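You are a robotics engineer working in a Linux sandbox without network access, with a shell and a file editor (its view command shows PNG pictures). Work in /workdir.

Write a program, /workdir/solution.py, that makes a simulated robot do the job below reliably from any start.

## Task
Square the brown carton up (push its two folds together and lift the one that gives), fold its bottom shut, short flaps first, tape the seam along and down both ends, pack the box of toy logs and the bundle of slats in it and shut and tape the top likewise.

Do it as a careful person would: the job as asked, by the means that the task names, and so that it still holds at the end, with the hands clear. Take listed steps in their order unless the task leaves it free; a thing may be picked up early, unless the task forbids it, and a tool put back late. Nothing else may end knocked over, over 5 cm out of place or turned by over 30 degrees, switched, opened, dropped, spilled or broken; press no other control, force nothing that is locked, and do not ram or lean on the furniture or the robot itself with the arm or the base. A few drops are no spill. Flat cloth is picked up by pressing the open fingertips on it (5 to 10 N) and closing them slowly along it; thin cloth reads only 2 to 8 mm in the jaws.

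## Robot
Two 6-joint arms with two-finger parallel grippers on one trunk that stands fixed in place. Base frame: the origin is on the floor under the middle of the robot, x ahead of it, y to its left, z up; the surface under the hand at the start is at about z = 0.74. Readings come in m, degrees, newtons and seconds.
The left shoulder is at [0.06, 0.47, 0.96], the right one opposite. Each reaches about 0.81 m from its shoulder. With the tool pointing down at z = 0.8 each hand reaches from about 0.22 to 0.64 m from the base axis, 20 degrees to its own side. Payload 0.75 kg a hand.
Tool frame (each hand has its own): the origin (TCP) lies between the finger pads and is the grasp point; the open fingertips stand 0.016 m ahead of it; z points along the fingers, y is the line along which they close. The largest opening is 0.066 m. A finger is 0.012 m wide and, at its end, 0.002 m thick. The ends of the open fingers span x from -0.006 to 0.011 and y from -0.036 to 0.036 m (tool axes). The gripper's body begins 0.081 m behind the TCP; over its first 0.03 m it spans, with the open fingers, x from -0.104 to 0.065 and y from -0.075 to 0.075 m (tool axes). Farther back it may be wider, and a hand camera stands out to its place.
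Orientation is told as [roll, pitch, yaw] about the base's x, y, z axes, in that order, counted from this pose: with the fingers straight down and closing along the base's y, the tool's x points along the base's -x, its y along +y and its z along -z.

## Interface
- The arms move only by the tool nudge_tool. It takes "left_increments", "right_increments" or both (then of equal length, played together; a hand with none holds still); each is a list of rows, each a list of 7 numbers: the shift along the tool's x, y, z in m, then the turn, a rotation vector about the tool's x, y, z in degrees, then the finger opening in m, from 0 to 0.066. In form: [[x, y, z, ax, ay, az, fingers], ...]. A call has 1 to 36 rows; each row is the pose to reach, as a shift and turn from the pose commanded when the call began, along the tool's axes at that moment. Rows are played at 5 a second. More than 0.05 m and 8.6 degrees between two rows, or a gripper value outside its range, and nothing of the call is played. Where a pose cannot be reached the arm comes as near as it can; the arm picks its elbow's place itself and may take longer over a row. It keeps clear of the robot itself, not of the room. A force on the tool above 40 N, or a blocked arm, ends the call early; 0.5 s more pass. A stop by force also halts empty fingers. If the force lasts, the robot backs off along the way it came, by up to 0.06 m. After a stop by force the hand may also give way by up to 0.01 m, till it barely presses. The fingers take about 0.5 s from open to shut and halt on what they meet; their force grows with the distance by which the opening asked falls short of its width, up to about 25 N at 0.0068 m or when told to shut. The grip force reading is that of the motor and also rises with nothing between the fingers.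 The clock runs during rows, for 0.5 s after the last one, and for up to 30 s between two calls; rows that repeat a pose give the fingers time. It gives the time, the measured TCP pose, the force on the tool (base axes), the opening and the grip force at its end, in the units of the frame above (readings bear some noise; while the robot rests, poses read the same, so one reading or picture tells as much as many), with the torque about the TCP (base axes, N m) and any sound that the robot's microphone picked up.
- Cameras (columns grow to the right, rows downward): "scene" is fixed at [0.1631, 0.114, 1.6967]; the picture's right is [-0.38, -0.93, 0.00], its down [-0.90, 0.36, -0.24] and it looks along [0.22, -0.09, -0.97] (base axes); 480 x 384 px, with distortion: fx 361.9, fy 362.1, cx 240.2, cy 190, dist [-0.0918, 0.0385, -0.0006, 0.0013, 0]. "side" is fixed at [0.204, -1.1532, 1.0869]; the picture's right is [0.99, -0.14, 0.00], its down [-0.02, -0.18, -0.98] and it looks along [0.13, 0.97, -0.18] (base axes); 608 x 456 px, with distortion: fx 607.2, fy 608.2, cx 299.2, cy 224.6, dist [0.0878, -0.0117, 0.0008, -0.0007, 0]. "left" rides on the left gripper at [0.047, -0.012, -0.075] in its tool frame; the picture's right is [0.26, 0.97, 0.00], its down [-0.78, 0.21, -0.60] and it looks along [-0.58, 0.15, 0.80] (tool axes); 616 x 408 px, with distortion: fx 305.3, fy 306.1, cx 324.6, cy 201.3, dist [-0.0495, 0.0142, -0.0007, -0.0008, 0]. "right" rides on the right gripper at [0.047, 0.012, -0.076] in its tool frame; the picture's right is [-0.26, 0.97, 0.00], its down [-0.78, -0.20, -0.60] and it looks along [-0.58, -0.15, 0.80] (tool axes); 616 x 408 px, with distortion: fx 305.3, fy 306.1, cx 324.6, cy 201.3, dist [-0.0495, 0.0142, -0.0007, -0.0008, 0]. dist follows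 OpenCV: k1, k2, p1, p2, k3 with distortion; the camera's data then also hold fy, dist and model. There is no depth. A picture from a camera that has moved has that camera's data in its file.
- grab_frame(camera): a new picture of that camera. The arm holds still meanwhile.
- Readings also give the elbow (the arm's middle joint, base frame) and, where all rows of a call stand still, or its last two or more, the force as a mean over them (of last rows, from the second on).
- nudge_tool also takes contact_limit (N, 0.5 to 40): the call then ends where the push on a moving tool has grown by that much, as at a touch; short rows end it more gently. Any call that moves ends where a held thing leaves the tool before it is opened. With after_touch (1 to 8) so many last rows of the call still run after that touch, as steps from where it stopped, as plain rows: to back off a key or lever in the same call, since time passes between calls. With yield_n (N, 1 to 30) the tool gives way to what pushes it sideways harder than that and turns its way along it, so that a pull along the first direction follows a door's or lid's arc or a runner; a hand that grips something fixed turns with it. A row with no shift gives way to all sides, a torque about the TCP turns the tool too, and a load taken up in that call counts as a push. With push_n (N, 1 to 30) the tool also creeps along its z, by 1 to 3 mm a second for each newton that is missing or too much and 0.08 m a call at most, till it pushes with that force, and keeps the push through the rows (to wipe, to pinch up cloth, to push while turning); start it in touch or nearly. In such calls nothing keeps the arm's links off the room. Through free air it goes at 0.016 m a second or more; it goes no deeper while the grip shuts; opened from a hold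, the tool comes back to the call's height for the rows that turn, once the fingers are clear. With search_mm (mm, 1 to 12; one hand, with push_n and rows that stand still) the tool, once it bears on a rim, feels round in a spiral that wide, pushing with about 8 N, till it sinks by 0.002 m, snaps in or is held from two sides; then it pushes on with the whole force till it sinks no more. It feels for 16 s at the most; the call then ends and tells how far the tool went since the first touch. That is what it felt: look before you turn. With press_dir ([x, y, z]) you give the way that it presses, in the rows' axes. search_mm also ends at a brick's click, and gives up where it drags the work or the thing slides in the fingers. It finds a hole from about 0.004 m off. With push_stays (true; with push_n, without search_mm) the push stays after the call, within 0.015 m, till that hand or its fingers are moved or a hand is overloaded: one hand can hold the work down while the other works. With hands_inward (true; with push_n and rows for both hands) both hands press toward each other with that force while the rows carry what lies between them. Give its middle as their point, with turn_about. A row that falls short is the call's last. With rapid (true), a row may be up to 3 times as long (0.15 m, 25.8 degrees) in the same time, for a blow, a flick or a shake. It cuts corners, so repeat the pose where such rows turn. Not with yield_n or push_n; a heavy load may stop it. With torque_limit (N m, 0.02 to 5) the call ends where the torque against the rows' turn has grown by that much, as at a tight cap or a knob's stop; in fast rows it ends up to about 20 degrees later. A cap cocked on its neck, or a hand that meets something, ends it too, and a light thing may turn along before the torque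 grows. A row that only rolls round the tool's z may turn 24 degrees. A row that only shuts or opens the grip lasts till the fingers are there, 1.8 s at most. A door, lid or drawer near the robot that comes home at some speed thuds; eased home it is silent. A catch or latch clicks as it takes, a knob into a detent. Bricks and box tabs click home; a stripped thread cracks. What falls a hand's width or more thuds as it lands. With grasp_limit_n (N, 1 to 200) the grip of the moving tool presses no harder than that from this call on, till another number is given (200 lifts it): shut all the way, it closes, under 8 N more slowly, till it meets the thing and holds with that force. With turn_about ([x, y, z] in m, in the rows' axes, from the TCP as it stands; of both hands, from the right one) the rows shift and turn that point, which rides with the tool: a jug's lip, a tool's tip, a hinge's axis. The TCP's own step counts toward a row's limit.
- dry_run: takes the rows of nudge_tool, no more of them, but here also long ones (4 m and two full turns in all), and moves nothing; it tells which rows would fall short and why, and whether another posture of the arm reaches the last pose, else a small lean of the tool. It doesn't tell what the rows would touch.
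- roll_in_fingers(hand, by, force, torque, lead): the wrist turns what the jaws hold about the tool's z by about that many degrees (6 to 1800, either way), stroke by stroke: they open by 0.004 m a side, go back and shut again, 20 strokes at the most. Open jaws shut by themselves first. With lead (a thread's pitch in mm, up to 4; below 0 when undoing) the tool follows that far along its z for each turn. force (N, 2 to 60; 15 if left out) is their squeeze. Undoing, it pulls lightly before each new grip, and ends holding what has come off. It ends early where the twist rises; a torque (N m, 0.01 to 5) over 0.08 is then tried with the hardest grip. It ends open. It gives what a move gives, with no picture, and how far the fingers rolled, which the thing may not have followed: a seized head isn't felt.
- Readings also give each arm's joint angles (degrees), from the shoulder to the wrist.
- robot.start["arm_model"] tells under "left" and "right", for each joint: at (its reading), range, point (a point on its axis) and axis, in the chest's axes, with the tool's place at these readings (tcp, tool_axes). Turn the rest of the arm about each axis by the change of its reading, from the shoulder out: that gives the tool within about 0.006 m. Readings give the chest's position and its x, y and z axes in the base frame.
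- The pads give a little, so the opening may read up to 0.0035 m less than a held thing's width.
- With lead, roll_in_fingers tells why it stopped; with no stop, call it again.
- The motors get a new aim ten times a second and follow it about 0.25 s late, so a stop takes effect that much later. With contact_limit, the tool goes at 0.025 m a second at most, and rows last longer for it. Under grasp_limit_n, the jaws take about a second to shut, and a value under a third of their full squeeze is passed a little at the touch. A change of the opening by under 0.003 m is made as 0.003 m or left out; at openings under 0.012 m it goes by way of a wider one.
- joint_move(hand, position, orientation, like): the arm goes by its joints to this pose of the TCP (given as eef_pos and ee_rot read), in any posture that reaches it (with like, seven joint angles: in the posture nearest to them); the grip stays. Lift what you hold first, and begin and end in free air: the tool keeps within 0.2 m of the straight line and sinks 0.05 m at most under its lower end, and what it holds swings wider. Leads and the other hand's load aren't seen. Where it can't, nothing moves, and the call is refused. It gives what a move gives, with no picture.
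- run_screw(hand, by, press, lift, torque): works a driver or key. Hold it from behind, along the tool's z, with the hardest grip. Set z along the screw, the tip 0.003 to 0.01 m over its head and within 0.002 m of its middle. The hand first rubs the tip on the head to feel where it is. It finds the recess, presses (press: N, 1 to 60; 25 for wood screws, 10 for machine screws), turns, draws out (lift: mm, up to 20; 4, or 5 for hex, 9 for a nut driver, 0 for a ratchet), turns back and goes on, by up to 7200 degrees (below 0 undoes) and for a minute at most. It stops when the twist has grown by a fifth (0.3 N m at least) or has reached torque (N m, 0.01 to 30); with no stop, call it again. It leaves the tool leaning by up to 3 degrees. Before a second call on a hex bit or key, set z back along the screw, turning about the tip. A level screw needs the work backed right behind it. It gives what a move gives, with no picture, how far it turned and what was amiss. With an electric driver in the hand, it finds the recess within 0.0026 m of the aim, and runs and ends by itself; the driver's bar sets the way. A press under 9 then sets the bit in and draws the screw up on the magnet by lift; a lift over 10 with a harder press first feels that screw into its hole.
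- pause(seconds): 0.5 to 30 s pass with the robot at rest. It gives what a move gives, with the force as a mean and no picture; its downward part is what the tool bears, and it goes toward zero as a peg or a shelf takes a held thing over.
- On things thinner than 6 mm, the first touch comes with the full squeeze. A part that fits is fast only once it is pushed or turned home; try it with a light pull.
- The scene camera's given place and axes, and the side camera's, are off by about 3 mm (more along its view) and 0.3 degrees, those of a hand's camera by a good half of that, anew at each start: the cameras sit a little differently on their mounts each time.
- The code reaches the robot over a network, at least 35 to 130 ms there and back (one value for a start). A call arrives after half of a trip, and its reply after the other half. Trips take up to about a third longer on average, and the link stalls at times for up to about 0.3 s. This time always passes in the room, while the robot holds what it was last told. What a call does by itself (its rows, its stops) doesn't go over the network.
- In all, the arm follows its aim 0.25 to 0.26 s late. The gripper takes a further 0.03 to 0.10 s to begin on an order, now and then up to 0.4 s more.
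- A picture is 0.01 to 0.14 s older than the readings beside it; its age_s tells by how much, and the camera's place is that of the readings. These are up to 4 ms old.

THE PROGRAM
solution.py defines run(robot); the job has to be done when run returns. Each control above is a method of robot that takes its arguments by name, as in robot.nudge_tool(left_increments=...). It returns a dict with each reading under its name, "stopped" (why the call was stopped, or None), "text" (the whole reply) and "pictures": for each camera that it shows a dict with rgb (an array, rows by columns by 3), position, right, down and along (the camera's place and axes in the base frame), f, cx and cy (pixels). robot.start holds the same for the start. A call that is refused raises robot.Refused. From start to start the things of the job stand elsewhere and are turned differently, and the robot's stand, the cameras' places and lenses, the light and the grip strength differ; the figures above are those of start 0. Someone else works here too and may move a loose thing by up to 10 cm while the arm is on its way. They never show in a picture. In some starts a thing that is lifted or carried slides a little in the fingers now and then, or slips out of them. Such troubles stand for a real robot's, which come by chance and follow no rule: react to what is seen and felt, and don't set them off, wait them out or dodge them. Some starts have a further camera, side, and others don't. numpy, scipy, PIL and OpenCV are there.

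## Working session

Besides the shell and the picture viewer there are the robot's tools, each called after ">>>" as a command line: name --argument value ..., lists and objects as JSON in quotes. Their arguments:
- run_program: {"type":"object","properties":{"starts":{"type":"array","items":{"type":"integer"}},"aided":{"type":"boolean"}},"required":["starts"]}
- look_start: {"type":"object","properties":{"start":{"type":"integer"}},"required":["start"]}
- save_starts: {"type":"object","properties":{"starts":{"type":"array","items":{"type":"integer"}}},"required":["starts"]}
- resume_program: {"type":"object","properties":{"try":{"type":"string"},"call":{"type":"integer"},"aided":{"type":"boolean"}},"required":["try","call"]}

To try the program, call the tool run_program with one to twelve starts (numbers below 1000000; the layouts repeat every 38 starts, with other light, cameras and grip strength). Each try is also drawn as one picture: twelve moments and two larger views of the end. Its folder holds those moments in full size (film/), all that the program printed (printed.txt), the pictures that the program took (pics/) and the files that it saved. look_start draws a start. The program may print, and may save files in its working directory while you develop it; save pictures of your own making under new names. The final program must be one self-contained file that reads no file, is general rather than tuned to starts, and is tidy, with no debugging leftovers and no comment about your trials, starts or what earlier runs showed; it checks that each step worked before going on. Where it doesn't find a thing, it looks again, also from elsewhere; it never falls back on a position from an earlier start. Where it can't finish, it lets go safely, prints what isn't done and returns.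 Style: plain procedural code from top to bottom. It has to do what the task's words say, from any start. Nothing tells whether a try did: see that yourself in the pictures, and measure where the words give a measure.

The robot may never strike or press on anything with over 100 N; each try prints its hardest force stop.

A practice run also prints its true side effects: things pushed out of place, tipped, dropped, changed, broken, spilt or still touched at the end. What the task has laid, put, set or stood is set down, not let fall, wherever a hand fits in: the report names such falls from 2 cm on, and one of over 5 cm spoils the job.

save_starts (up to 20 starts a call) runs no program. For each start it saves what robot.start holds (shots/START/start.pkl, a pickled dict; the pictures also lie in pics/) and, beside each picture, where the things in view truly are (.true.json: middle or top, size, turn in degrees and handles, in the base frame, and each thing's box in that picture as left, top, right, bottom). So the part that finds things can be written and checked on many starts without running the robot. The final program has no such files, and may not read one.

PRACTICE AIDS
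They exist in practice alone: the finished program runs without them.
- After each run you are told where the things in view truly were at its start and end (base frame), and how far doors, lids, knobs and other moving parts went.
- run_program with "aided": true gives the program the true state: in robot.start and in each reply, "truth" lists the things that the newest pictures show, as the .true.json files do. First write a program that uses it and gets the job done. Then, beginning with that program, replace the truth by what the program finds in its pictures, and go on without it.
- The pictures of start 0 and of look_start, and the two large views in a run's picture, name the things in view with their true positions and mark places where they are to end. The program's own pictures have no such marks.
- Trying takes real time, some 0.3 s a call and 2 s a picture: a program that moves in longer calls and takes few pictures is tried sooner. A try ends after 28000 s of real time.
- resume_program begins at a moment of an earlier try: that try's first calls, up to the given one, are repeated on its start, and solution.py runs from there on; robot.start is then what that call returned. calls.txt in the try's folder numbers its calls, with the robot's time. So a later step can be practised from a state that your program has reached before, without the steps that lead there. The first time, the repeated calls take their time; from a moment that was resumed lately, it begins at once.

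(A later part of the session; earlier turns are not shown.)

```bash
cd /workdir && wc -l src/*.py && cat src/core.py
```

```text
   342 src/core.py
   296 src/core_h1.py
   335 src/core_k1.py
   252 src/core_old.py
   198 src/dev.py
   131 src/dev_h1.py
   142 src/dev_i1.py
   181 src/dev_l1.py
   133 src/dev_old.py
   270 src/find.py
   157 src/find_i1.py
   247 src/find_k1.py
   254 src/find_l1.py
   664 src/job.py
   274 src/job_h1.py
   440 src/job_i1.py
   582 src/job_j1.py
   621 src/job_k1.py
   621 src/job_l1.py
   153 src/see.py
   164 src/see_old.py
  6457 total
from collections import namedtuple

import cv2
import numpy as np
from scipy.optimize import minimize
from scipy.spatial.transform import Rotation as Rot

HANDS = ("left", "right")
CAMERAS = ("scene", *HANDS)
SIDE = {"left": -1, "right": 1}
X, Y, UP = np.eye(3)
TOOL_DOWN = np.diag([-1.0, 1.0, -1.0])
TOOL_IN_WRIST = np.array([[0.0, 0.0, 1.0], [0.0, 1.0, 0.0], [-1.0, 0.0, 0.0]])
UPPER_ARM, UPPER_BEND, FOREARM, HAND = 0.3059, 11.23, 0.3, 0.1997
JOINT_LOW = np.array([-175, -104, 13, -173, -103, -173])
JOINT_HIGH = np.array([175, 69, 176, 173, 124, 173])
NEUTRAL = (10.0, -5.0, 95.0, 0.0, 80.0, 0.0)
OPEN = 0.066
HAND_POINTS = np.array([(x, y, z) for xs, ys, zs in (((0.002,), (-0.036, 0.036), (0.016, -0.02, -0.05)),
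                                                     ((0.064,), (-0.03, 0, 0.03), (-0.06,)),
                                                     ((-0.03, 0.03), (-0.075, -0.025, 0.025, 0.075), (-0.081, -0.14)),
                                                     ((-0.104, -0.07, 0.065), (-0.025, 0.025), (-0.078, -0.115)),
                                                     ((-0.035, 0.035), (-0.035, 0.035), (-0.2,)))
                        for x in xs for y in ys for z in zs])
SLACK = np.array([0.17, 0.3, 0.48, 0.15, 0.27, 0.2])
SAG = np.array([[0, 0, 0], [1.055, 0.754, 0.181], [0, 0.401, 0.035], [0, 0, 0.545], [0, 0, 0.29], [0, 0, 0]])
LOAD_SAG = np.array([0, 1.15, 0.5, 3.5, 2.3, 3.0])
SOFTNESS = np.array([0.26, 0.3, 0.18, 0.7, 0.2, 3.0])
DECK = (np.array([0, 0, 0.655]), np.eye(3), np.array([0.384, 1.3, 0.4]))
S = {}


class Unfinished(Exception):
    pass


def unit(v):
    return np.asarray(v, float) / np.linalg.norm(v)


def turn(axis, degrees):
    return cv2.Rodrigues(unit(axis) * np.radians(degrees))[0]


def level(heading):
    return np.array([np.cos(np.radians(heading)), np.sin(np.radians(heading)), 0.0])


def heading_of(v):
    return float(np.degrees(np.arctan2(v[1], v[0])))


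def wrap(angle, period=360):
    return (angle + period / 2) % period - period / 2


def aim(heading, dip, roll=0.0):
    """Tool axes with the fingers pointing along heading, dip degrees below the horizon."""
    return turn(UP, heading) @ turn(Y, dip - 90) @ TOOL_DOWN @ turn(UP, roll)


def shoulder(h):
    return np.array([0.06, -0.47 * SIDE[h], 0.96])


def links(h, q):
    """The axes of the six joints, the directions of upper arm, forearm and hand, and the tool's axes."""
    s = SIDE[h]
    waist = turn(UP, s * q[0])
    fore = waist @ turn(Y, q[1] + q[2] - 90) @ turn(X, s * q[3])
    hand = fore @ turn(Y, q[4]) @ turn(X, s * q[5])
    joints = np.array([s * UP, waist[:, 1], waist[:, 1], s * fore[:, 0], fore[:, 1], s * hand[:, 0]])
    return joints, np.array([waist @ turn(Y, q[1] + UPPER_BEND) @ UP, fore[:, 0], hand[:, 0]]), hand @ TOOL_IN_WRIST


def forward(h, q):
    _, limbs, axes = links(h, q)
    return shoulder(h) + np.array([UPPER_ARM, FOREARM, HAND]) @ limbs, axes


def sag(h, q):
    """By how many degrees each joint gives under the weight of the arm and of what the hand carries."""
    joints, limbs, axes = links(h, q)
    levers = SAG @ limbs
    if S["load"][h] is not None:
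        from_wrist = HAND * limbs[2] + axes @ S["load"][h]
        from_elbow = from_wrist + FOREARM * limbs[1]
        from_shoulder = from_elbow + UPPER_ARM * limbs[0]
        levers += LOAD_SAG[:, None] * np.array([from_shoulder] * 2 + [from_elbow] + [from_wrist] * 3)
    return np.sum(joints * np.cross(UP, levers), axis=1)


def strain(h, q, push):
    """By how many degrees each joint has to be led on for the tool to push with the given force."""
    joints, limbs, _ = links(h, q)
    levers = np.cumsum((np.array([[UPPER_ARM], [FOREARM], [HAND]]) * limbs)[::-1], axis=0)[[2, 2, 1, 0, 0, 0]]
    return SOFTNESS * np.sum(joints * np.cross(levers, push), axis=1)


def inverse(h, p, axes, near):
    """Joint angles for a tool pose, nearest to the given ones; None if the arm is too short."""
    s = SIDE[h]
    w = p - HAND * axes[:, 2] - shoulder(h)
    d = np.linalg.norm(w)
    if d >= UPPER_ARM + FOREARM:
        return None
    lift = np.degrees(np.arcsin(w[2] / d) + np.arccos((UPPER_ARM ** 2 + d * d - FOREARM ** 2) / (2 * UPPER_ARM * d)))
    bend = np.degrees(np.arccos((UPPER_ARM ** 2 + FOREARM ** 2 - d * d) / (2 * UPPER_ARM * FOREARM)))
    arm = [s * heading_of(w), 90 - lift - UPPER_BEND, 180 - bend + UPPER_BEND]
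    m = (turn(UP, s * arm[0]) @ turn(Y, arm[1] + arm[2] - 90)).T @ axes @ TOOL_IN_WRIST.T
    a, b, c = np.degrees([np.arctan2(m[1, 0], -m[2, 0]), np.arccos(np.clip(m[0, 0], -1, 1)), np.arctan2(m[0, 1], m[0, 2])])
    ways = [np.array(arm + [s * a, b, s * c]), np.array(arm + [s * a + 180, -b, s * c + 180])]
    ways = sorted((near + wrap(q - near) for q in ways), key=lambda q: np.abs(q - near).sum())
    return ways[0] if within(h, ways[0]) or abs(near[4]) > 20 else wrap(ways[1])


def note(reply):
    """Keeps a reply's readings, with the tool poses corrected by the joints' offsets."""
    for h in HANDS:
        if h + "_eef_pos" in reply:
            axes = Rot.from_euler("xyz", reply[h + "_ee_rot"], degrees=True).as_matrix() @ TOOL_DOWN
            S["read"][h] = (np.array(reply[h + "_eef_pos"]), axes)
            S["joints"][h] = np.delete(reply[h + "_joint angles"], 2)
            S["at"][h] = true_pose(h, S["read"][h], S["joints"][h], S["offset"][h])
            S["force"][h] = np.array(reply[h + "_ft_force"])
            S["width"][h] = reply[h + "_gripper_width"]
    S["heard"] += reply.get("heard", "")
    S["views"] = None
    return reply


def true_pose(h, read, joints, offset):
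    (p0, r0), (p1, r1) = forward(h, joints), forward(h, joints + offset)
    return read[0] + p1 - p0, r1 @ r0.T @ read[1]


def begin(robot):
    S.update(robot=robot, read={}, at={}, joints={}, force={}, width={}, heard="", things=dict(deck=DECK), places={}, cast={},
             packed=[], way_back=None, mount={camera: np.zeros(6) for camera in CAMERAS},
             offset={h: np.zeros(6) for h in HANDS}, lead={h: np.zeros(6) for h in HANDS},
             grip={h: OPEN for h in HANDS}, push={h: np.zeros(3) for h in HANDS}, load={h: None for h in HANDS})
    note(robot.start)
    S["sent"] = dict(S["read"])
    S["goal"] = dict(S["joints"])
    S["cmd"] = dict(S["at"])


def set_offsets(h, offset):
    S["goal"][h] = S["goal"][h] + offset - S["offset"][h]
    S["offset"][h] = np.array(offset, float)
    S["cmd"][h] = forward(h, S["goal"][h])
    S["at"][h] = true_pose(h, S["read"][h], S["joints"][h], S["offset"][h])


def between(a, b, t):
    swing = Rot.from_matrix(a[1].T @ b[1]).as_rotvec()
    return (a[0] + (b[0] - a[0]) * t, a[1] @ Rot.from_rotvec(swing * t).as_matrix(),
            *(u + (v - u) * t for u, v in zip(a[2:], b[2:])))


def gap(a, b):
    return np.linalg.norm(b[0] - a[0]), np.degrees(Rot.from_matrix(a[1].T @ b[1]).magnitude())


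def within(h, q):
    return q is not None and np.all(JOINT_LOW < q - S["offset"][h]) and np.all(q - S["offset"][h] < JOINT_HIGH)


def plan_rows(h, poses):
    """Turns true poses into rows of (joints, lead against the joints' friction, pose to send, opening)."""
    q, lead, rows = S["goal"][h], S["lead"][h], []
    for p, axes, grip, push in poses:
        new = inverse(h, p, axes, q)
        if not within(h, new):
            raise Unfinished(f"the {h} hand can't reach {np.round(p, 3)}")
        give = sag(h, new)
        slack = SLACK + np.eye(6)[1] * 0.6 * abs(give[1])
        lead = np.clip(lead + 8 * (new - q), -slack, slack)
        q = new
        rows.append((q, lead, forward(h, q - S["offset"][h] - give + lead + strain(h, q, push)), grip, push))
    return rows


def play(rows):
    """Plays planned rows and keeps track of where the command lies afterwards."""
    for k in range(0, len(next(iter(rows.values()))), 36):
        part = {h: r[k:k + 36] for h, r in rows.items()}
        args = {}
        for h, r in part.items():
            p0, r0 = S["sent"][h]
            args[h + "_increments"] = [
                [*map(float, r0.T @ (p - p0)), *map(float, Rot.from_matrix(r0.T @ axes).as_rotvec(degrees=True)),
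                 float(np.clip(grip, 0, OPEN))] for _, _, (p, axes), grip, _ in r]
        reply = note(S["robot"].nudge_tool(**args))
        behind = max(gap(S["at"][h], forward(h, r[-1][0]))[0] for h, r in part.items())
        short = behind > 0.015 and next((f"{key}: {text}" for key, text in reply.items() if "out of reach" in key), None)
        if reply["stopped"] or short:
            for h in HANDS if reply["stopped"] else part:
                rest_at(h, S["joints"][h] + S["offset"][h])
            raise Unfinished(reply["stopped"] or short)
        for h, r in part.items():
            S["goal"][h], S["lead"][h], S["sent"][h], S["grip"][h], S["push"][h] = r[-1]
            S["cmd"][h] = forward(h, S["goal"][h])
            S["goal"][h] = inverse(h, *S["cmd"][h], S["joints"][h] + S["offset"][h])


def rest_at(h, q):
    """Notes that the command lies where it holds the arm at these true joint angles."""
    S["goal"][h], S["cmd"][h], S["sent"][h] = q, forward(h, q), forward(h, q - S["offset"][h] - sag(h, q))
    S["lead"][h], S["push"][h] = np.zeros(6), np.zeros(3)


def move(left=None, right=None, step=0.03, swing=7.0):
    """Takes one or both hands along straight lines through (position, axes[, opening[, push]]) poses."""
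    paths = {h: [p] if isinstance(p, tuple) else list(p) for h, p in zip(HANDS, (left, right)) if p is not None}
    last = {h: (*S["cmd"][h], S["grip"][h], S["push"][h]) for h in paths}
    poses = {h: [] for h in paths}
    for k in range(max(map(len, paths.values()))):
        goal = {}
        for h, path in paths.items():
            w = path[min(k, len(path) - 1)]
            w = (*w, None, np.zeros(3)) if len(w) == 2 else (*w, np.zeros(3))[:4]
            goal[h] = tuple(old if new is None else np.asarray(new, float) for old, new in zip(last[h], w))
        n = max(int(max(np.divide(gap(last[h], goal[h]), (step, swing)).max(),
                        np.linalg.norm(goal[h][3] - last[h][3]) / 8) - 1e-6) + 1 for h in paths)
        for h in paths:
            poses[h] += [between(last[h], goal[h], (i + 1) / n) for i in range(n)]
        last = goal
    rows = {h: plan_rows(h, poses[h]) for h in paths}
    for h in rows:
        sent = [S["sent"][h]] + [row[2] for row in rows[h]]
        if step > 0.002 and any(d > 0.048 or a > 8.4 for d, a in map(gap, sent, sent[1:])):
            return move(left, right, 0.7 * step, 0.7 * swing)
    play(rows)


def follow(h, q, poses):
    """The joint angles along a path begun in posture q, or None where a joint leaves its range or has to race."""
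    way, last = [q], poses[0]
    for pose in poses[1:]:
        d, a = gap(last, pose)
        n = int(max(d / 0.02, a / 6)) + 1
        for i in range(n):
            way.append(inverse(h, *between(last[:2], pose[:2], (i + 1) / n), way[-1]))
            if not within(h, way[-1]) or np.abs(way[-1] - way[-2]).max() > 45:
                return None
        last = pose
    return np.array(way)


def posture(h, poses, spare=0.5):
    """The joint angles at the first pose from which the arm gets through the others best, or None."""
    q = inverse(h, *poses[0][:2], np.zeros(6))
    options = []
    for start in [] if q is None else (q, wrap(q * [1, 1, 1, 1, -1, 1] + [0, 0, 0, 180, 0, 180])):
        way = follow(h, start, poses) if within(h, start) else None
        if way is not None:
            room = np.minimum(way - S["offset"][h] - JOINT_LOW, JOINT_HIGH - way + S["offset"][h])
            if room.min() > spare:
                cost = np.abs(start - S["goal"][h]).max() - 8 * min(room[:, 3:].min(), 25) + 60 * (start[4] < 0)
                options.append((cost, start))
    return min(options, key=lambda option: option[0])[1] if options else None


def reaches(h, poses, spare=0.5):
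    return posture(h, poses, spare) is not None


def first_reachable(h, paths, spare):
    for path in paths:
        if reaches(h, path, spare):
            return path
    raise Unfinished(f"the {h} hand can't get to its work")


def glide(h, q):
    """Turns all joints evenly to these angles."""
    steps = int(np.abs(q - S["goal"][h]).max() / 6) + 2
    move(**{h: [forward(h, angles) for angles in np.linspace(S["goal"][h], q, steps)[1:]]}, step=0.04, swing=8)


def swing_to(h, q):
    """Takes an arm by its joints to these joint angles; tells whether the robot found a way."""
    p, axes = forward(h, q - S["offset"][h] - sag(h, q))
    try:
        reply = note(S["robot"].joint_move(
            hand=h, position=p.tolist(), like=np.insert(q, 2, 0).tolist(),
            orientation=Rot.from_matrix(axes @ TOOL_DOWN).as_euler("xyz", degrees=True).tolist()))
    except S["robot"].Refused:
        return False
    if reply["stopped"]:
        for hand in HANDS:
            rest_at(hand, S["joints"][hand] + S["offset"][hand])
        raise Unfinished(reply["stopped"])
    rest_at(h, q)
    return True


def jump(h, *poses):
    """Takes a hand through free air to the first pose, in a posture that suits the ones to follow."""
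    q = posture(h, poses)
    if q is None:
        raise Unfinished(f"the {h} hand can't reach {np.round(poses[0][0], 3)} and go on from there")
    way = follow(h, S["goal"][h], [S["cmd"][h], poses[0]])
    if way is not None and np.abs(way[-1] - q).max() < 1 and np.abs(np.diff(way, axis=0)).max() < 20:
        move(**{h: poses[0]}, step=0.04, swing=8)
    elif swing_to(h, q) or swing_to(h, np.array(NEUTRAL)) and swing_to(h, q):
        move(**{h: poses[0]})
    else:
        raise Unfinished(f"the {h} arm finds no way to {np.round(poses[0][0], 3)}")


def hand_points(poses):
    return np.concatenate([pose[0] + HAND_POINTS @ pose[1].T for pose in poses])


def clearance(points, *without):
    """How near the points come to the things that have been seen."""
    return min((np.abs((points - centre) @ axes) - size / 2).max(axis=1).min()
               for name, (centre, axes, size) in S["things"].items() if name not in without)


def at(point, axes, part, *opening):
    """The tool pose that brings a part of the hand, given in the tool's axes, to a point."""
    return (point - axes @ part, axes, *opening)


def where(h, part):
    return S["at"][h][0] + S["at"][h][1] @ part


def shifted(pose, by):
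    return (pose[0] + by, *pose[1:])


def pressing(pose, newtons):
    return (*pose[:3], -UP * newtons)


def both(path, **options):
    """Moves both hands along the path that a function gives for each."""
    move(**{h: path(h) for h in HANDS}, **options)
```

```bash
cd /workdir && sed -n 1,420p src/job.py
```

```text
TIP_FRONT, TIP_END, TIP_BACK = (np.array([x, 0, 0.016]) for x in (-0.003, 0.0045, 0.008))
ROLLER = np.array([0.2325, -0.0345, 0])
GUN_WIDTH = 0.022
GUN_MIDDLE = np.array([0.094, 0.018, 0])
GUN_GRIP = (np.array([0.036, 0, -0.011]), aim(0, 55, 180))
GUN_HANGING = (GUN_GRIP[0], turn(Y, -13.5) @ GUN_GRIP[1])
GUN_UPRIGHT = np.array([[0, 0, 1.0], [0, 1, 0], [-1, 0, 0]])
GUN_ALOFT = (0, -8, 85, 0, 70)
QUARTER_TURN = ((30, 32, 0, 45), (120, -38, 0, 45))
FOOT_SLIDE = ([20, 75], [0, 45])
TAPING_PLACES = ((np.array([0.362, -0.138, TABLE]), 134), (np.array([0.395, -0.145, TABLE]), 134))
PACKING_PLACES = ((np.array([0.367, -0.09, TABLE]), 116), (np.array([0.4, -0.08, TABLE]), 114))


def spot(box, along, across=0, height=0):
    """A point given in mm to the left of, behind and above the reference point of a carton (point, heading)."""
    return box[0] + (level(box[1]) * along + level(box[1] - 90) * across + UP * height) / 1000


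def inward(h, box):
    return box[1] + 90 - 90 * SIDE[h]


def from_end(h, box, along, across, height, opening=66, dip=45, part=TIP_BACK):
    """A hand that comes from its own end of the carton, its fingertips that many mm from the middle."""
    return at(spot(box, -SIDE[h] * along, across, height), aim(inward(h, box), dip), part, opening / 1000)


def raised(box, z):
    return np.array([box[0][0], box[0][1], z]), box[1]


def partway(a, b, t):
    return a[0] + (b[0] - a[0]) * t, a[1] + (b[1] - a[1]) * t


def apart(a, b, distance, angle):
    return np.linalg.norm((a[0] - b[0])[:2]) > distance or abs(wrap(a[1] - b[1], 180)) > angle


def get_ready(path):
    """Takes both hands to the start of their paths and makes sure that the carton is still where it was."""
    for h in HANDS:
        jump(h, *path(h))
    box = S["carton"]
    *point, heading = locate([look(camera) for camera in CAMERAS], box.parts, box[1] + np.arange(-30, 31, 10), box)
    if apart((np.array([*point, TABLE]), heading), box, 0.014, 7):
        raise Unfinished("the carton has been moved")


def folding_pose(h, flat, wall, squeeze=0, press=0, gap=0):
    """Where a hand has its fold when the short walls have risen to the given angle.

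    The left hand backs its fold near the table. The right fingertips sit in the notch of theirs and press along the
    wall, which keeps the carton's foot from sliding."""
    cos, sin, _ = level(wall)
    slide = np.interp(wall, *FOOT_SLIDE)
    if h == "left":
        dip = np.interp(wall, [10, 60, 90], [72, 66, 52])
        along, height = 103 + 4 * sin - slide, np.interp(wall, [10, 60, 90], [4, 6, 36])
    else:
        dip = np.interp(wall, [2, 20, 90, 138], [78, 70, 70, 80])
        along, height = 103 + 140 * cos + 3 * sin + slide, 140 * sin + np.interp(wall, [12, 45], [4, 2])
    inwards = SIDE[h] * level(flat[1])
    return (*from_end(h, flat, along + gap, 0, height, 55, dip, TIP_FRONT),
            squeeze * inwards + (h == "right") * press * (cos * inwards - sin * UP))


def squaring_path(h, flat, start=2):
    walls = [wall for wall in (20, 60, 90, 138)[:4 - (h == "left")] if wall > start]
    path = [folding_pose(h, flat, start, gap=12), *(folding_pose(h, flat, wall) for wall in walls)]
    return [shifted(path[0], UP * 0.1), *path]


def can_square(flat, spare):
    """Whether both arms get through squaring up and standing up a carton that lies there."""
    standing = standing_paths((spot(flat, -52), flat[1] + 2))
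    return all(clearance(hand_points(squaring_path(h, flat))) > 0.002 * spare
               and reaches(h, squaring_path(h, flat), 1 + spare) and reaches(h, standing[h], 1 + spare) for h in HANDS)


def better_place(flat):
    """The nearest free place where the flat carton can be worked on, with room to spare if there is any."""
    shifts = (0, -0.02, 0.02, -0.04, 0.04, -0.07, 0.07, -0.11, 0.11)
    options = [(np.hypot(dx, dy) + 0.001 * abs(by), (spot(flat, -70) + [dx, dy, 0] + 0.07 * level(flat[1] + by), flat[1] + by))
               for dx in shifts for dy in shifts for by in np.array([0, 0.5, 1]) * (92 - flat[1])]
    for spare in (4 + 2 * S["misses"], 2, 0):
        for _, goal in sorted(options, key=lambda option: option[0]):
            outline = np.array([spot(goal, along, across, 5) for along in range(-245, 106, 25) for across in range(-115, 116, 23)])
            if goal[0][0] > S["work"][0][0] and clearance(outline) > 0 and can_square(goal, spare):
                return goal
    raise Unfinished("there is no room to square the carton up")


def dragging_path(h, flat, goal, heading, dip):
    rows = ((0, 120, 0), (0, 30, 0), *((t, 12, 6) for t in (0, 0.25, 0.5, 0.75, 1)), (1, 120, 0))
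    return [pressing(at(spot(partway(flat, goal, t), -70 - SIDE[h] * 100, 0, height), aim(SIDE[h] * heading, dip), TIP_END, 0.0), newtons)
            for t, height, newtons in rows]


def drag_flat(flat, goal):
    """Draws the flat carton over the table with a fingertip of each hand."""
    paths = {h: first_reachable(h, (dragging_path(h, flat, goal, *slant) for slant in ((68, 66), (58, 52), (45, 78))), 2) for h in HANDS}
    get_ready(paths.get)
    both(lambda h: paths[h][1], step=0.02)
    both(lambda h: paths[h][2:-1], step=0.007)
    both(lambda h: paths[h][-1], step=0.02)


def feel_table(flat):
    """How much higher than assumed each hand finds the table, beside its fold."""
    found = {}
    for height in np.arange(0.007, -0.01, -0.002):
        before = {h: where(h, TIP_BACK)[2] - TABLE for h in HANDS if h not in found}
        poses = {h: folding_pose(h, flat, 2, gap=13) for h in before}
        move(**{h: shifted(pose, UP * (TABLE + height - (pose[0] + pose[1] @ TIP_BACK)[2])) for h, pose in poses.items()})
        now = {h: where(h, TIP_BACK)[2] - TABLE for h in before}
        found.update({h: z for h, z in now.items() if z > max(height + 0.0022, before[h] - 0.0009)})
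        if len(found) == 2:
            break
    if len(found) < 2 or max(found.values()) > 0.007:
        raise Unfinished("the fingertips don't find the table beside the folds")
    return found


def open_tube(tube):
    """Pushes the two folds together, lifts the right one and bends the creases over until they stay square."""
    def fold(*states):
        both(lambda h: [shifted(folding_pose(h, flat, *state), UP * rise[h]) for state in states], step=0.005)
        return np.linalg.norm(where("left", TIP_FRONT) - where("right", TIP_FRONT))
    start = 2 if tube.wall < 12 else tube.wall
    flat, rise = (spot(tube, np.interp(start, *FOOT_SLIDE)), tube[1]), dict(left=0, right=0)
    get_ready(lambda h: squaring_path(h, flat, start))
    both(lambda h: shifted(folding_pose(h, flat, start, gap=13), UP * (0.012 - 0.005 * (h == "right"))), step=0.02)
    if start < 12:
        # Only a push level with the creases opens them; each new attempt pushes at a slightly different height.
        S["misses"] += 1
        rise = feel_table(flat)
        rise["right"] += (-0.003, 0, 0.0015, -0.0015, 0.003)[S["misses"] % 5]
        fold((2, 0, 0, 13), (2, 0, 0, 6))
        span = fold((2, 0, 0, -3), (2, 12))
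        if span < 0.3415:
            raise Unfinished("a fingertip has ridden over its fold")
        for squeeze in (14, 18):
            given = span - fold((20, squeeze))
            if given > 0.015:
                raise Unfinished("a fingertip has slid off its fold")
            if given > 0.0028:
                break
        else:
            fold((2, 10), (2, 0, 0, 13))
            raise Unfinished("the folds of the carton don't give")
    else:
        fold((start, 0, 0, 13), (start,), (start, 12 if start < 20 else 4))
    fold(*(state for state in ((20, 15), (30, 10), (45, 5, 4), (60, 3, 8), (75, 2, 12), (90, 2, 12)) if state[0] > start))
    move(left=from_end("left", flat, 145, 0, 170, 66, 45), step=0.02)
    move(right=[folding_pose("right", flat, wall, 0, 12) for wall in (100, 110, 120, 130, 138)], step=0.005)
    move(right=[shifted(folding_pose("right", flat, wall, gap=gap), UP * 0.004)
                for wall, gap in ((138, 0), (125, 4), (110, 8), (90, 12), (75, 15))], step=0.008)
    move(right=shifted(folding_pose("right", flat, 75, gap=30), UP * 0.06), step=0.02)


def clamp_pose(h, box, hold, gap, newtons):
    """The shut left hand is a pivot on its end wall; the open right hand is spun about the carton's long axis."""
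    spin, dip, skew, roll = hold
    push = SIDE[h] * newtons * level(box[1])
    if h == "left":
        axes = aim(min(box[1] - 180, -80), np.interp(box[0][2] - TABLE, [0.06, 0.11], [38, 30]), roll)
        return (*at(spot(box, 112 + gap), axes, TIP_END, 0.0), push)
    axes = turn(level(box[1]), spin) @ aim(box[1] - skew, dip)
    return (*at(spot(box, -109 - gap - 5.5 * abs(np.sin(np.radians(dip)))), axes, TIP_END, OPEN), push)


def carrying_paths(start, goal, holds, lift, swerve=0, squeeze=13):
    """For each hand: down beside the carton, onto its end wall, up, round and down to the goal, and away."""
    def pose(h, t, gap, newtons=0, height=None):
        point, heading = partway(start, goal, t)
        box = raised((point, heading + swerve * np.sin(np.pi * t)), height or point[2])
        return clamp_pose(h, box, np.dot([1 - t, t], holds), gap, newtons)
    return {h: [shifted(pose(h, 0, 25), UP * 0.14), pose(h, 0, 25), pose(h, 0, 1), pose(h, 0, -2, squeeze),
                *(pose(h, t, -2, squeeze, lift) for t in np.linspace(0, 1, 13)),
                pose(h, 1, -2, squeeze), pose(h, 1, 1), pose(h, 1, 25), shifted(pose(h, 1, 25), UP * (TABLE + 0.255 - goal[0][2]))]
            for h in HANDS}


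def carry(paths):
    """Clamps the carton between its end walls, takes it along the paths and sets it down."""
    get_ready(paths.get)
    both(lambda h: paths[h][1], step=0.02)
    both(lambda h: paths[h][2:4], step=0.005)
    both(lambda h: paths[h][4:-4], step=0.012, swing=5)
    both(lambda h: paths[h][-4:-1], step=0.006)
    both(lambda h: paths[h][-1], step=0.025)


def standing_paths(tube):
    point, heading = S["work"]
    goal = (spot((point + X * 0.006, heading), 0, 15, 114), heading - 6)
    return carrying_paths(raised(tube, TABLE + 0.089), goal, QUARTER_TURN, TABLE + 0.18, -5)


def square_up():
    """Opens the flat carton into a square tube and stands that on end, bottom up."""
    if find_carton(survey(), INVERTED):
        return True
    tube = seek_carton()
    for name in PARTS:
        note_thing(name, seek(name, find_thing, name))
    if tube.wall > 70:
        return carry(standing_paths((spot(tube, -75 / np.tan(np.radians(tube.wall))), tube[1])))
    goal = tube if tube.wall > 12 or can_square(tube, 2 * S["misses"]) else better_place(tube)
    if apart(goal, tube, 0.01, 3):
        drag_flat(tube, goal)
    else:
        open_tube(tube)


def turn_over():
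    """Turns the carton onto its taped bottom."""
    box = seek_carton(INVERTED)
    goal, lying = raised(S["packing"], TABLE + 0.054), find_lying(survey(), box)
    if lying:
        S["carton"] = lying
        return carry(carrying_paths((spot(lying, 0, -30, 74), lying[1]), goal, QUARTER_TURN[::-1], TABLE + 0.18))
    if taped_share(survey(), raised(box, TABLE + INVERTED / 1000)) < 0.5:
        return bool(seek_carton(UPRIGHT))
    skew = np.clip(0.7 * (box.wall - 90), -10, 3)
    paths = carrying_paths(raised(box, TABLE + 0.111), goal, ((181, -40, skew, -45), (1, 40, skew, 60)), TABLE + 0.195, -6)
    if apart(box, S["work"], 0.04, 15) or not all(reaches(h, paths[h]) for h in HANDS):
        return slide(box, partway(S["work"], S["packing"], 0.2), INVERTED)
    carry(paths)


def slide(box, goal, top):
    """Pushes the standing carton over the table between both hands."""
    height = TABLE + (0.112 if top == INVERTED else 0.06)
    for dip, skew in ((42, 0), (52, 0), (52, -15), (52, 15), (62, -25), (62, 25)):
        paths = carrying_paths(raised(box, height), raised(goal, height), ((0, dip, skew, 45), (0, 42, 0, 45)), height, squeeze=6)
        if all(reaches(h, paths[h]) for h in HANDS):
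            return carry(paths)
    raise Unfinished("the hands can't reach the ends of the carton")


def astride(h, lid, finger, along, across, height, roll, opening, newtons=0, dip=45):
    """A hand astride the long flap on its left, placed by its inner (-1) or outer (1) fingertip."""
    part = np.array([0.008 if finger < 0 else 0.002, finger * opening / 2000, 0.016])
    point = spot(lid, -SIDE[h] * along, -SIDE[h] * across, height)
    return pressing(at(point, aim(inward(h, lid), dip, roll), part, opening / 1000), newtons)


def folding_path(h, lid):
    return [from_end(h, lid, 140, 0, 105, 56, 56), from_end(h, lid, 135, 0, 50, 56), astride(h, lid, -1, 135, 34, 50, 0, 66),
            astride(h, lid, -1, 89, 32, -10, 90, 66), astride(h, lid, 1, 62, 34, 2, 90, 66, 14, 74),
            astride(h, lid, 1, 160, 32, 100, 90, 66, 0, 60)]


def fold_short_flaps(lid, depth):
    """Pushes each short flap in with two fingertips, which also keeps the carton square."""
    def path(*rows):
        return lambda h: [pressing(from_end(h, lid, along, 0, z, 56), newtons) for along, z, newtons in rows]
    get_ready(lambda h: folding_path(h, lid))
    both(path((135, 50, 0)), step=0.02)
    both(path((107, 50, 0), (87, 42, 0), (77, 24, 1), (77, 5, 4), (82, -depth, 7)), step=0.006)
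    both(path((82, 10, 0), (100, 35, 0), (135, 50, 0)), step=0.012)


def fold_long_flaps(lid):
    """One finger of each hand keeps a short flap down while the other rolls a long flap over it."""
    def path(finger, *rows):
        return lambda h: [astride(h, lid, finger, *row) for row in rows]
    both(path(-1, (135, 34, 50, 0, 66), (100, 34, 40, 0, 66), (86, 32, 24, 15, 66)), step=0.015)
    both(path(-1, (86, 32, 5, 25, 66, 2), (89, 32, -10, 30, 66, 10), (89, 32, -10, 40, 66, 20)), step=0.006)
    both(path(-1, (89, 32, -8, 55, 66, 22), (89, 32, -7, 65, 66, 22), (89, 32, -6, 75, 62, 22), (89, 32, -6, 90, 52, 22)),
         step=0.003, swing=3)
    for h in HANDS[::-1]:
        move(**{h: path(1, (54, 33, 29, 90, 54, 9, 56), (57, 34, 28, 90, 60, 6, 65), (62, 35, 24, 90, 66, 6, 72))(h)},
             step=0.004, swing=3)
        move(**{h: astride(h, lid, 1, 62, 34, 2, 90, 66, 14, 74)}, step=0.005)
    move(left=[astride("left", lid, 1, 62, 36, 45, 90, 66, 0, 74), astride("left", lid, 1, 70, 36, 75, 90, 66, 0, 65),
               from_end("left", lid, 70, 12, 75, dip=50), from_end("left", lid, 60, 12, 50, dip=50)], step=0.015)
    move(left=[from_end("left", lid, 58, 10, 25, dip=50), pressing(from_end("left", lid, 58, 3, 2, dip=50), 14)], step=0.006)
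    move(right=[astride("right", lid, 1, 62, 34, 30, 90, 66, 0, 74), astride("right", lid, 1, 160, 32, 100, 90, 66, 0, 60)], step=0.015)


def hold_flaps(lid):
    """Presses long flaps that have sprung up down again, with a finger of the left hand on each."""
    path = [from_end("left", lid, along, 0, z, dip=50) for along, z in ((90, 130), (60, 60), (58, 25), (58, 2))]
    get_ready({"left": path, "right": [LOOKOUTS[0]["right"]]}.get)
    move(left=path[1], step=0.015)
    move(left=[path[2], pressing(path[3], 14)], step=0.006)


def gun_pose(lid, along, height, lean, steer=0, yaw=0, across=0):
    """The tool pose for the gun's roller at that place over the seam, its handle leaning ahead by lean degrees."""
    grip, axes = S["gun"]
    gun = turn(UP, lid[1] + 90 + yaw) @ turn(Y, -steer) @ turn(X, lean) @ GUN_UPRIGHT
    return spot(lid, along, across, height) + gun @ (grip - ROLLER), gun @ axes


def handle_pose(gun, grip):
    return gun[0] + turn(UP, gun[1]) @ grip[0], turn(UP, gun[1]) @ grip[1]


def gun_path(gun, grip):
    """Down to the gun's handle; the hand comes in turned, since the wrist can't follow the arm's own plane here."""
    for twist in (0, -4, 4, -8, 8, -12, 12):
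        for lead in (-20, 20):
            hold = handle_pose((gun[0], gun[1] + twist), grip)
            path = [shifted(handle_pose((gun[0], gun[1] + twist + lead), grip), UP * 0.18), shifted(hold, UP * 0.04), hold]
            if reaches("right", path, 4) and clearance(hand_points(path), "gun handle", "tape roll") > 0:
                return path
    raise Unfinished("the right hand can't reach the tape gun's place")


def roll_aloft(*poses):
    """Gets to the first pose by way of a posture in which the wrist is free to roll with the gun in hand."""
    q = posture("right", poses)
    if q is None:
        raise Unfinished("the right hand can't take the tape gun along its way")
    if np.abs(q - S["goal"]["right"])[3:].max() > 90:
        glide("right", np.array([*GUN_ALOFT, S["goal"]["right"][5]]))
        glide("right", np.array([*GUN_ALOFT, q[5]]))
    jump("right", *poses)


def holds(h, width):
    return abs(S["width"][h] - width) < 0.005


def take_gun():
    """Picks the tape gun up by its handle; after a miss or a slip it looks again."""
    gun = S["places"][GUN]
    for _ in range(5):
        path = gun_path(gun, GUN_GRIP)
        move(right=(None, None, OPEN))
        roll_aloft(*path)
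        gun, expected = find_thing([look("right"), look("scene")], GUN), gun
        if gun is None:
            break
        if apart(gun, expected, 0.02, 10):
            continue
        S["gun_home"], path = S["gun_home"] or gun, gun_path(gun, GUN_GRIP)
        roll_aloft(*path)
        try:
            move(right=path[1:], step=0.014)
            move(right=[(*path[2], 0.0)] * 4)
            if holds("right", GUN_WIDTH):
                S["gun"], S["load"]["right"] = GUN_HANGING, GUN_GRIP[1].T @ (GUN_MIDDLE - GUN_GRIP[0])
                move(right=[path[1], path[0], shifted(path[0], UP * 0.1)], step=0.014)
        except Unfinished as trouble:
            print(f"Trouble with the tape gun: {trouble}")
        if holds("right", GUN_WIDTH):
            return
        S["load"]["right"] = None
        move(right=[(None, None, OPEN)] * 3 + [shifted(S["cmd"]["right"], UP * 0.04), path[0]], step=0.014)
        swing_to("right", S["goal"]["right"])
    raise Unfinished("the tape gun can't be picked up")


def note_grip():
    """Sees from outside how the gun sits in the fingers."""
    def grip(along, aside, deep, pivot, pry):
        return GUN_HANGING[0] + [along, aside, deep], turn(Y, pivot) @ turn(UP, -pry) @ GUN_HANGING[1]

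    def build(*values):
        point, axes = grip(*values)
        axes = S["at"]["right"][1] @ axes.T
        return placed([*GUN_PARTS, ("card", drum(*ROLLER[:2] * 1000, 13, (-24, 24)))], S["at"]["right"][0] - axes @ point, axes)
    if not holds("right", GUN_WIDTH):
        raise Unfinished("the tape gun is no longer held")
    S["gun"] = grip(*fit([look("scene"), look("left")], build, [(0, 0, 0, pivot, 0) for pivot in (0, -8, 8)],
                         [0.005, 0.002, 0.003, 3, 2], [0.008, 0.002, 0.003, 5, 1]))


def lay_gun_down():
    """Puts the gun back where it lay; held level, it hangs with its handle against the palm."""
    path = gun_path(S["gun_home"], (S["gun"][0], GUN_HANGING[1]))
    roll_aloft(shifted(path[0], UP * 0.1), *path)
    move(right=path[:2], step=0.016)
    move(right=shifted(path[2], UP * 0.002), step=0.005)
    S["load"]["right"], S["gun"] = None, GUN_HANGING
    move(right=[(*path[2], OPEN)] * 3 + path[1::-1], step=0.016)
    roll_aloft(LOOKOUTS[0]["right"])


def side_hold(lid, height):
    return at(spot(lid, 35, 56, height), aim(lid[1] + 132, 50), TIP_BACK, 0.0)


def at_end(lid, end, along, height):
    """The row for the roller at the right (-1) or left (1) end wall, the gun as level as the table or the robot's deck allows."""
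    z = lid[0][2] + height / 1000 - TABLE
    if end < 0:
        return -along, height, -np.interp(z, [0.054, 0.085], [56, 64]), 0, 0
    return along, height, np.interp(z, [0.054, 0.09], [71, 79]), 14, 10


def taping_path(lid):
    rows = [(-175, 60, -25), at_end(lid, -1, 145, -38), at_end(lid, -1, 104, -5), (-100, 22, -10), (100, 0, -10),
            at_end(lid, 1, 130, -8), at_end(lid, 1, 104, -38)]
    return [gun_pose(lid, *row) for row in rows]


def roll_tape(lid, *rows, step=0.005):
    """Takes the gun through rows as for gun_pose; tells in mm how far along and how high its roller has got."""
    S["heard"] = ""
    move(right=[gun_pose(lid, *row) for row in rows], step=step, swing=3)
    if S["width"]["right"] < GUN_WIDTH - 0.005:
        raise Unfinished("the tape gun is no longer held")
    point = where("right", S["gun"][1].T @ (ROLLER - S["gun"][0])) - lid[0]
    return 1000 * point @ level(lid[1]), 1000 * point[2]


def tape_end(lid, end, heights):
    """Presses the tape onto an end wall at these heights, each time till it takes or the handle pries the fingers apart."""
    wall = 126
    for height in heights:
        roll_tape(lid, at_end(lid, end, wall + 2, height))
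```

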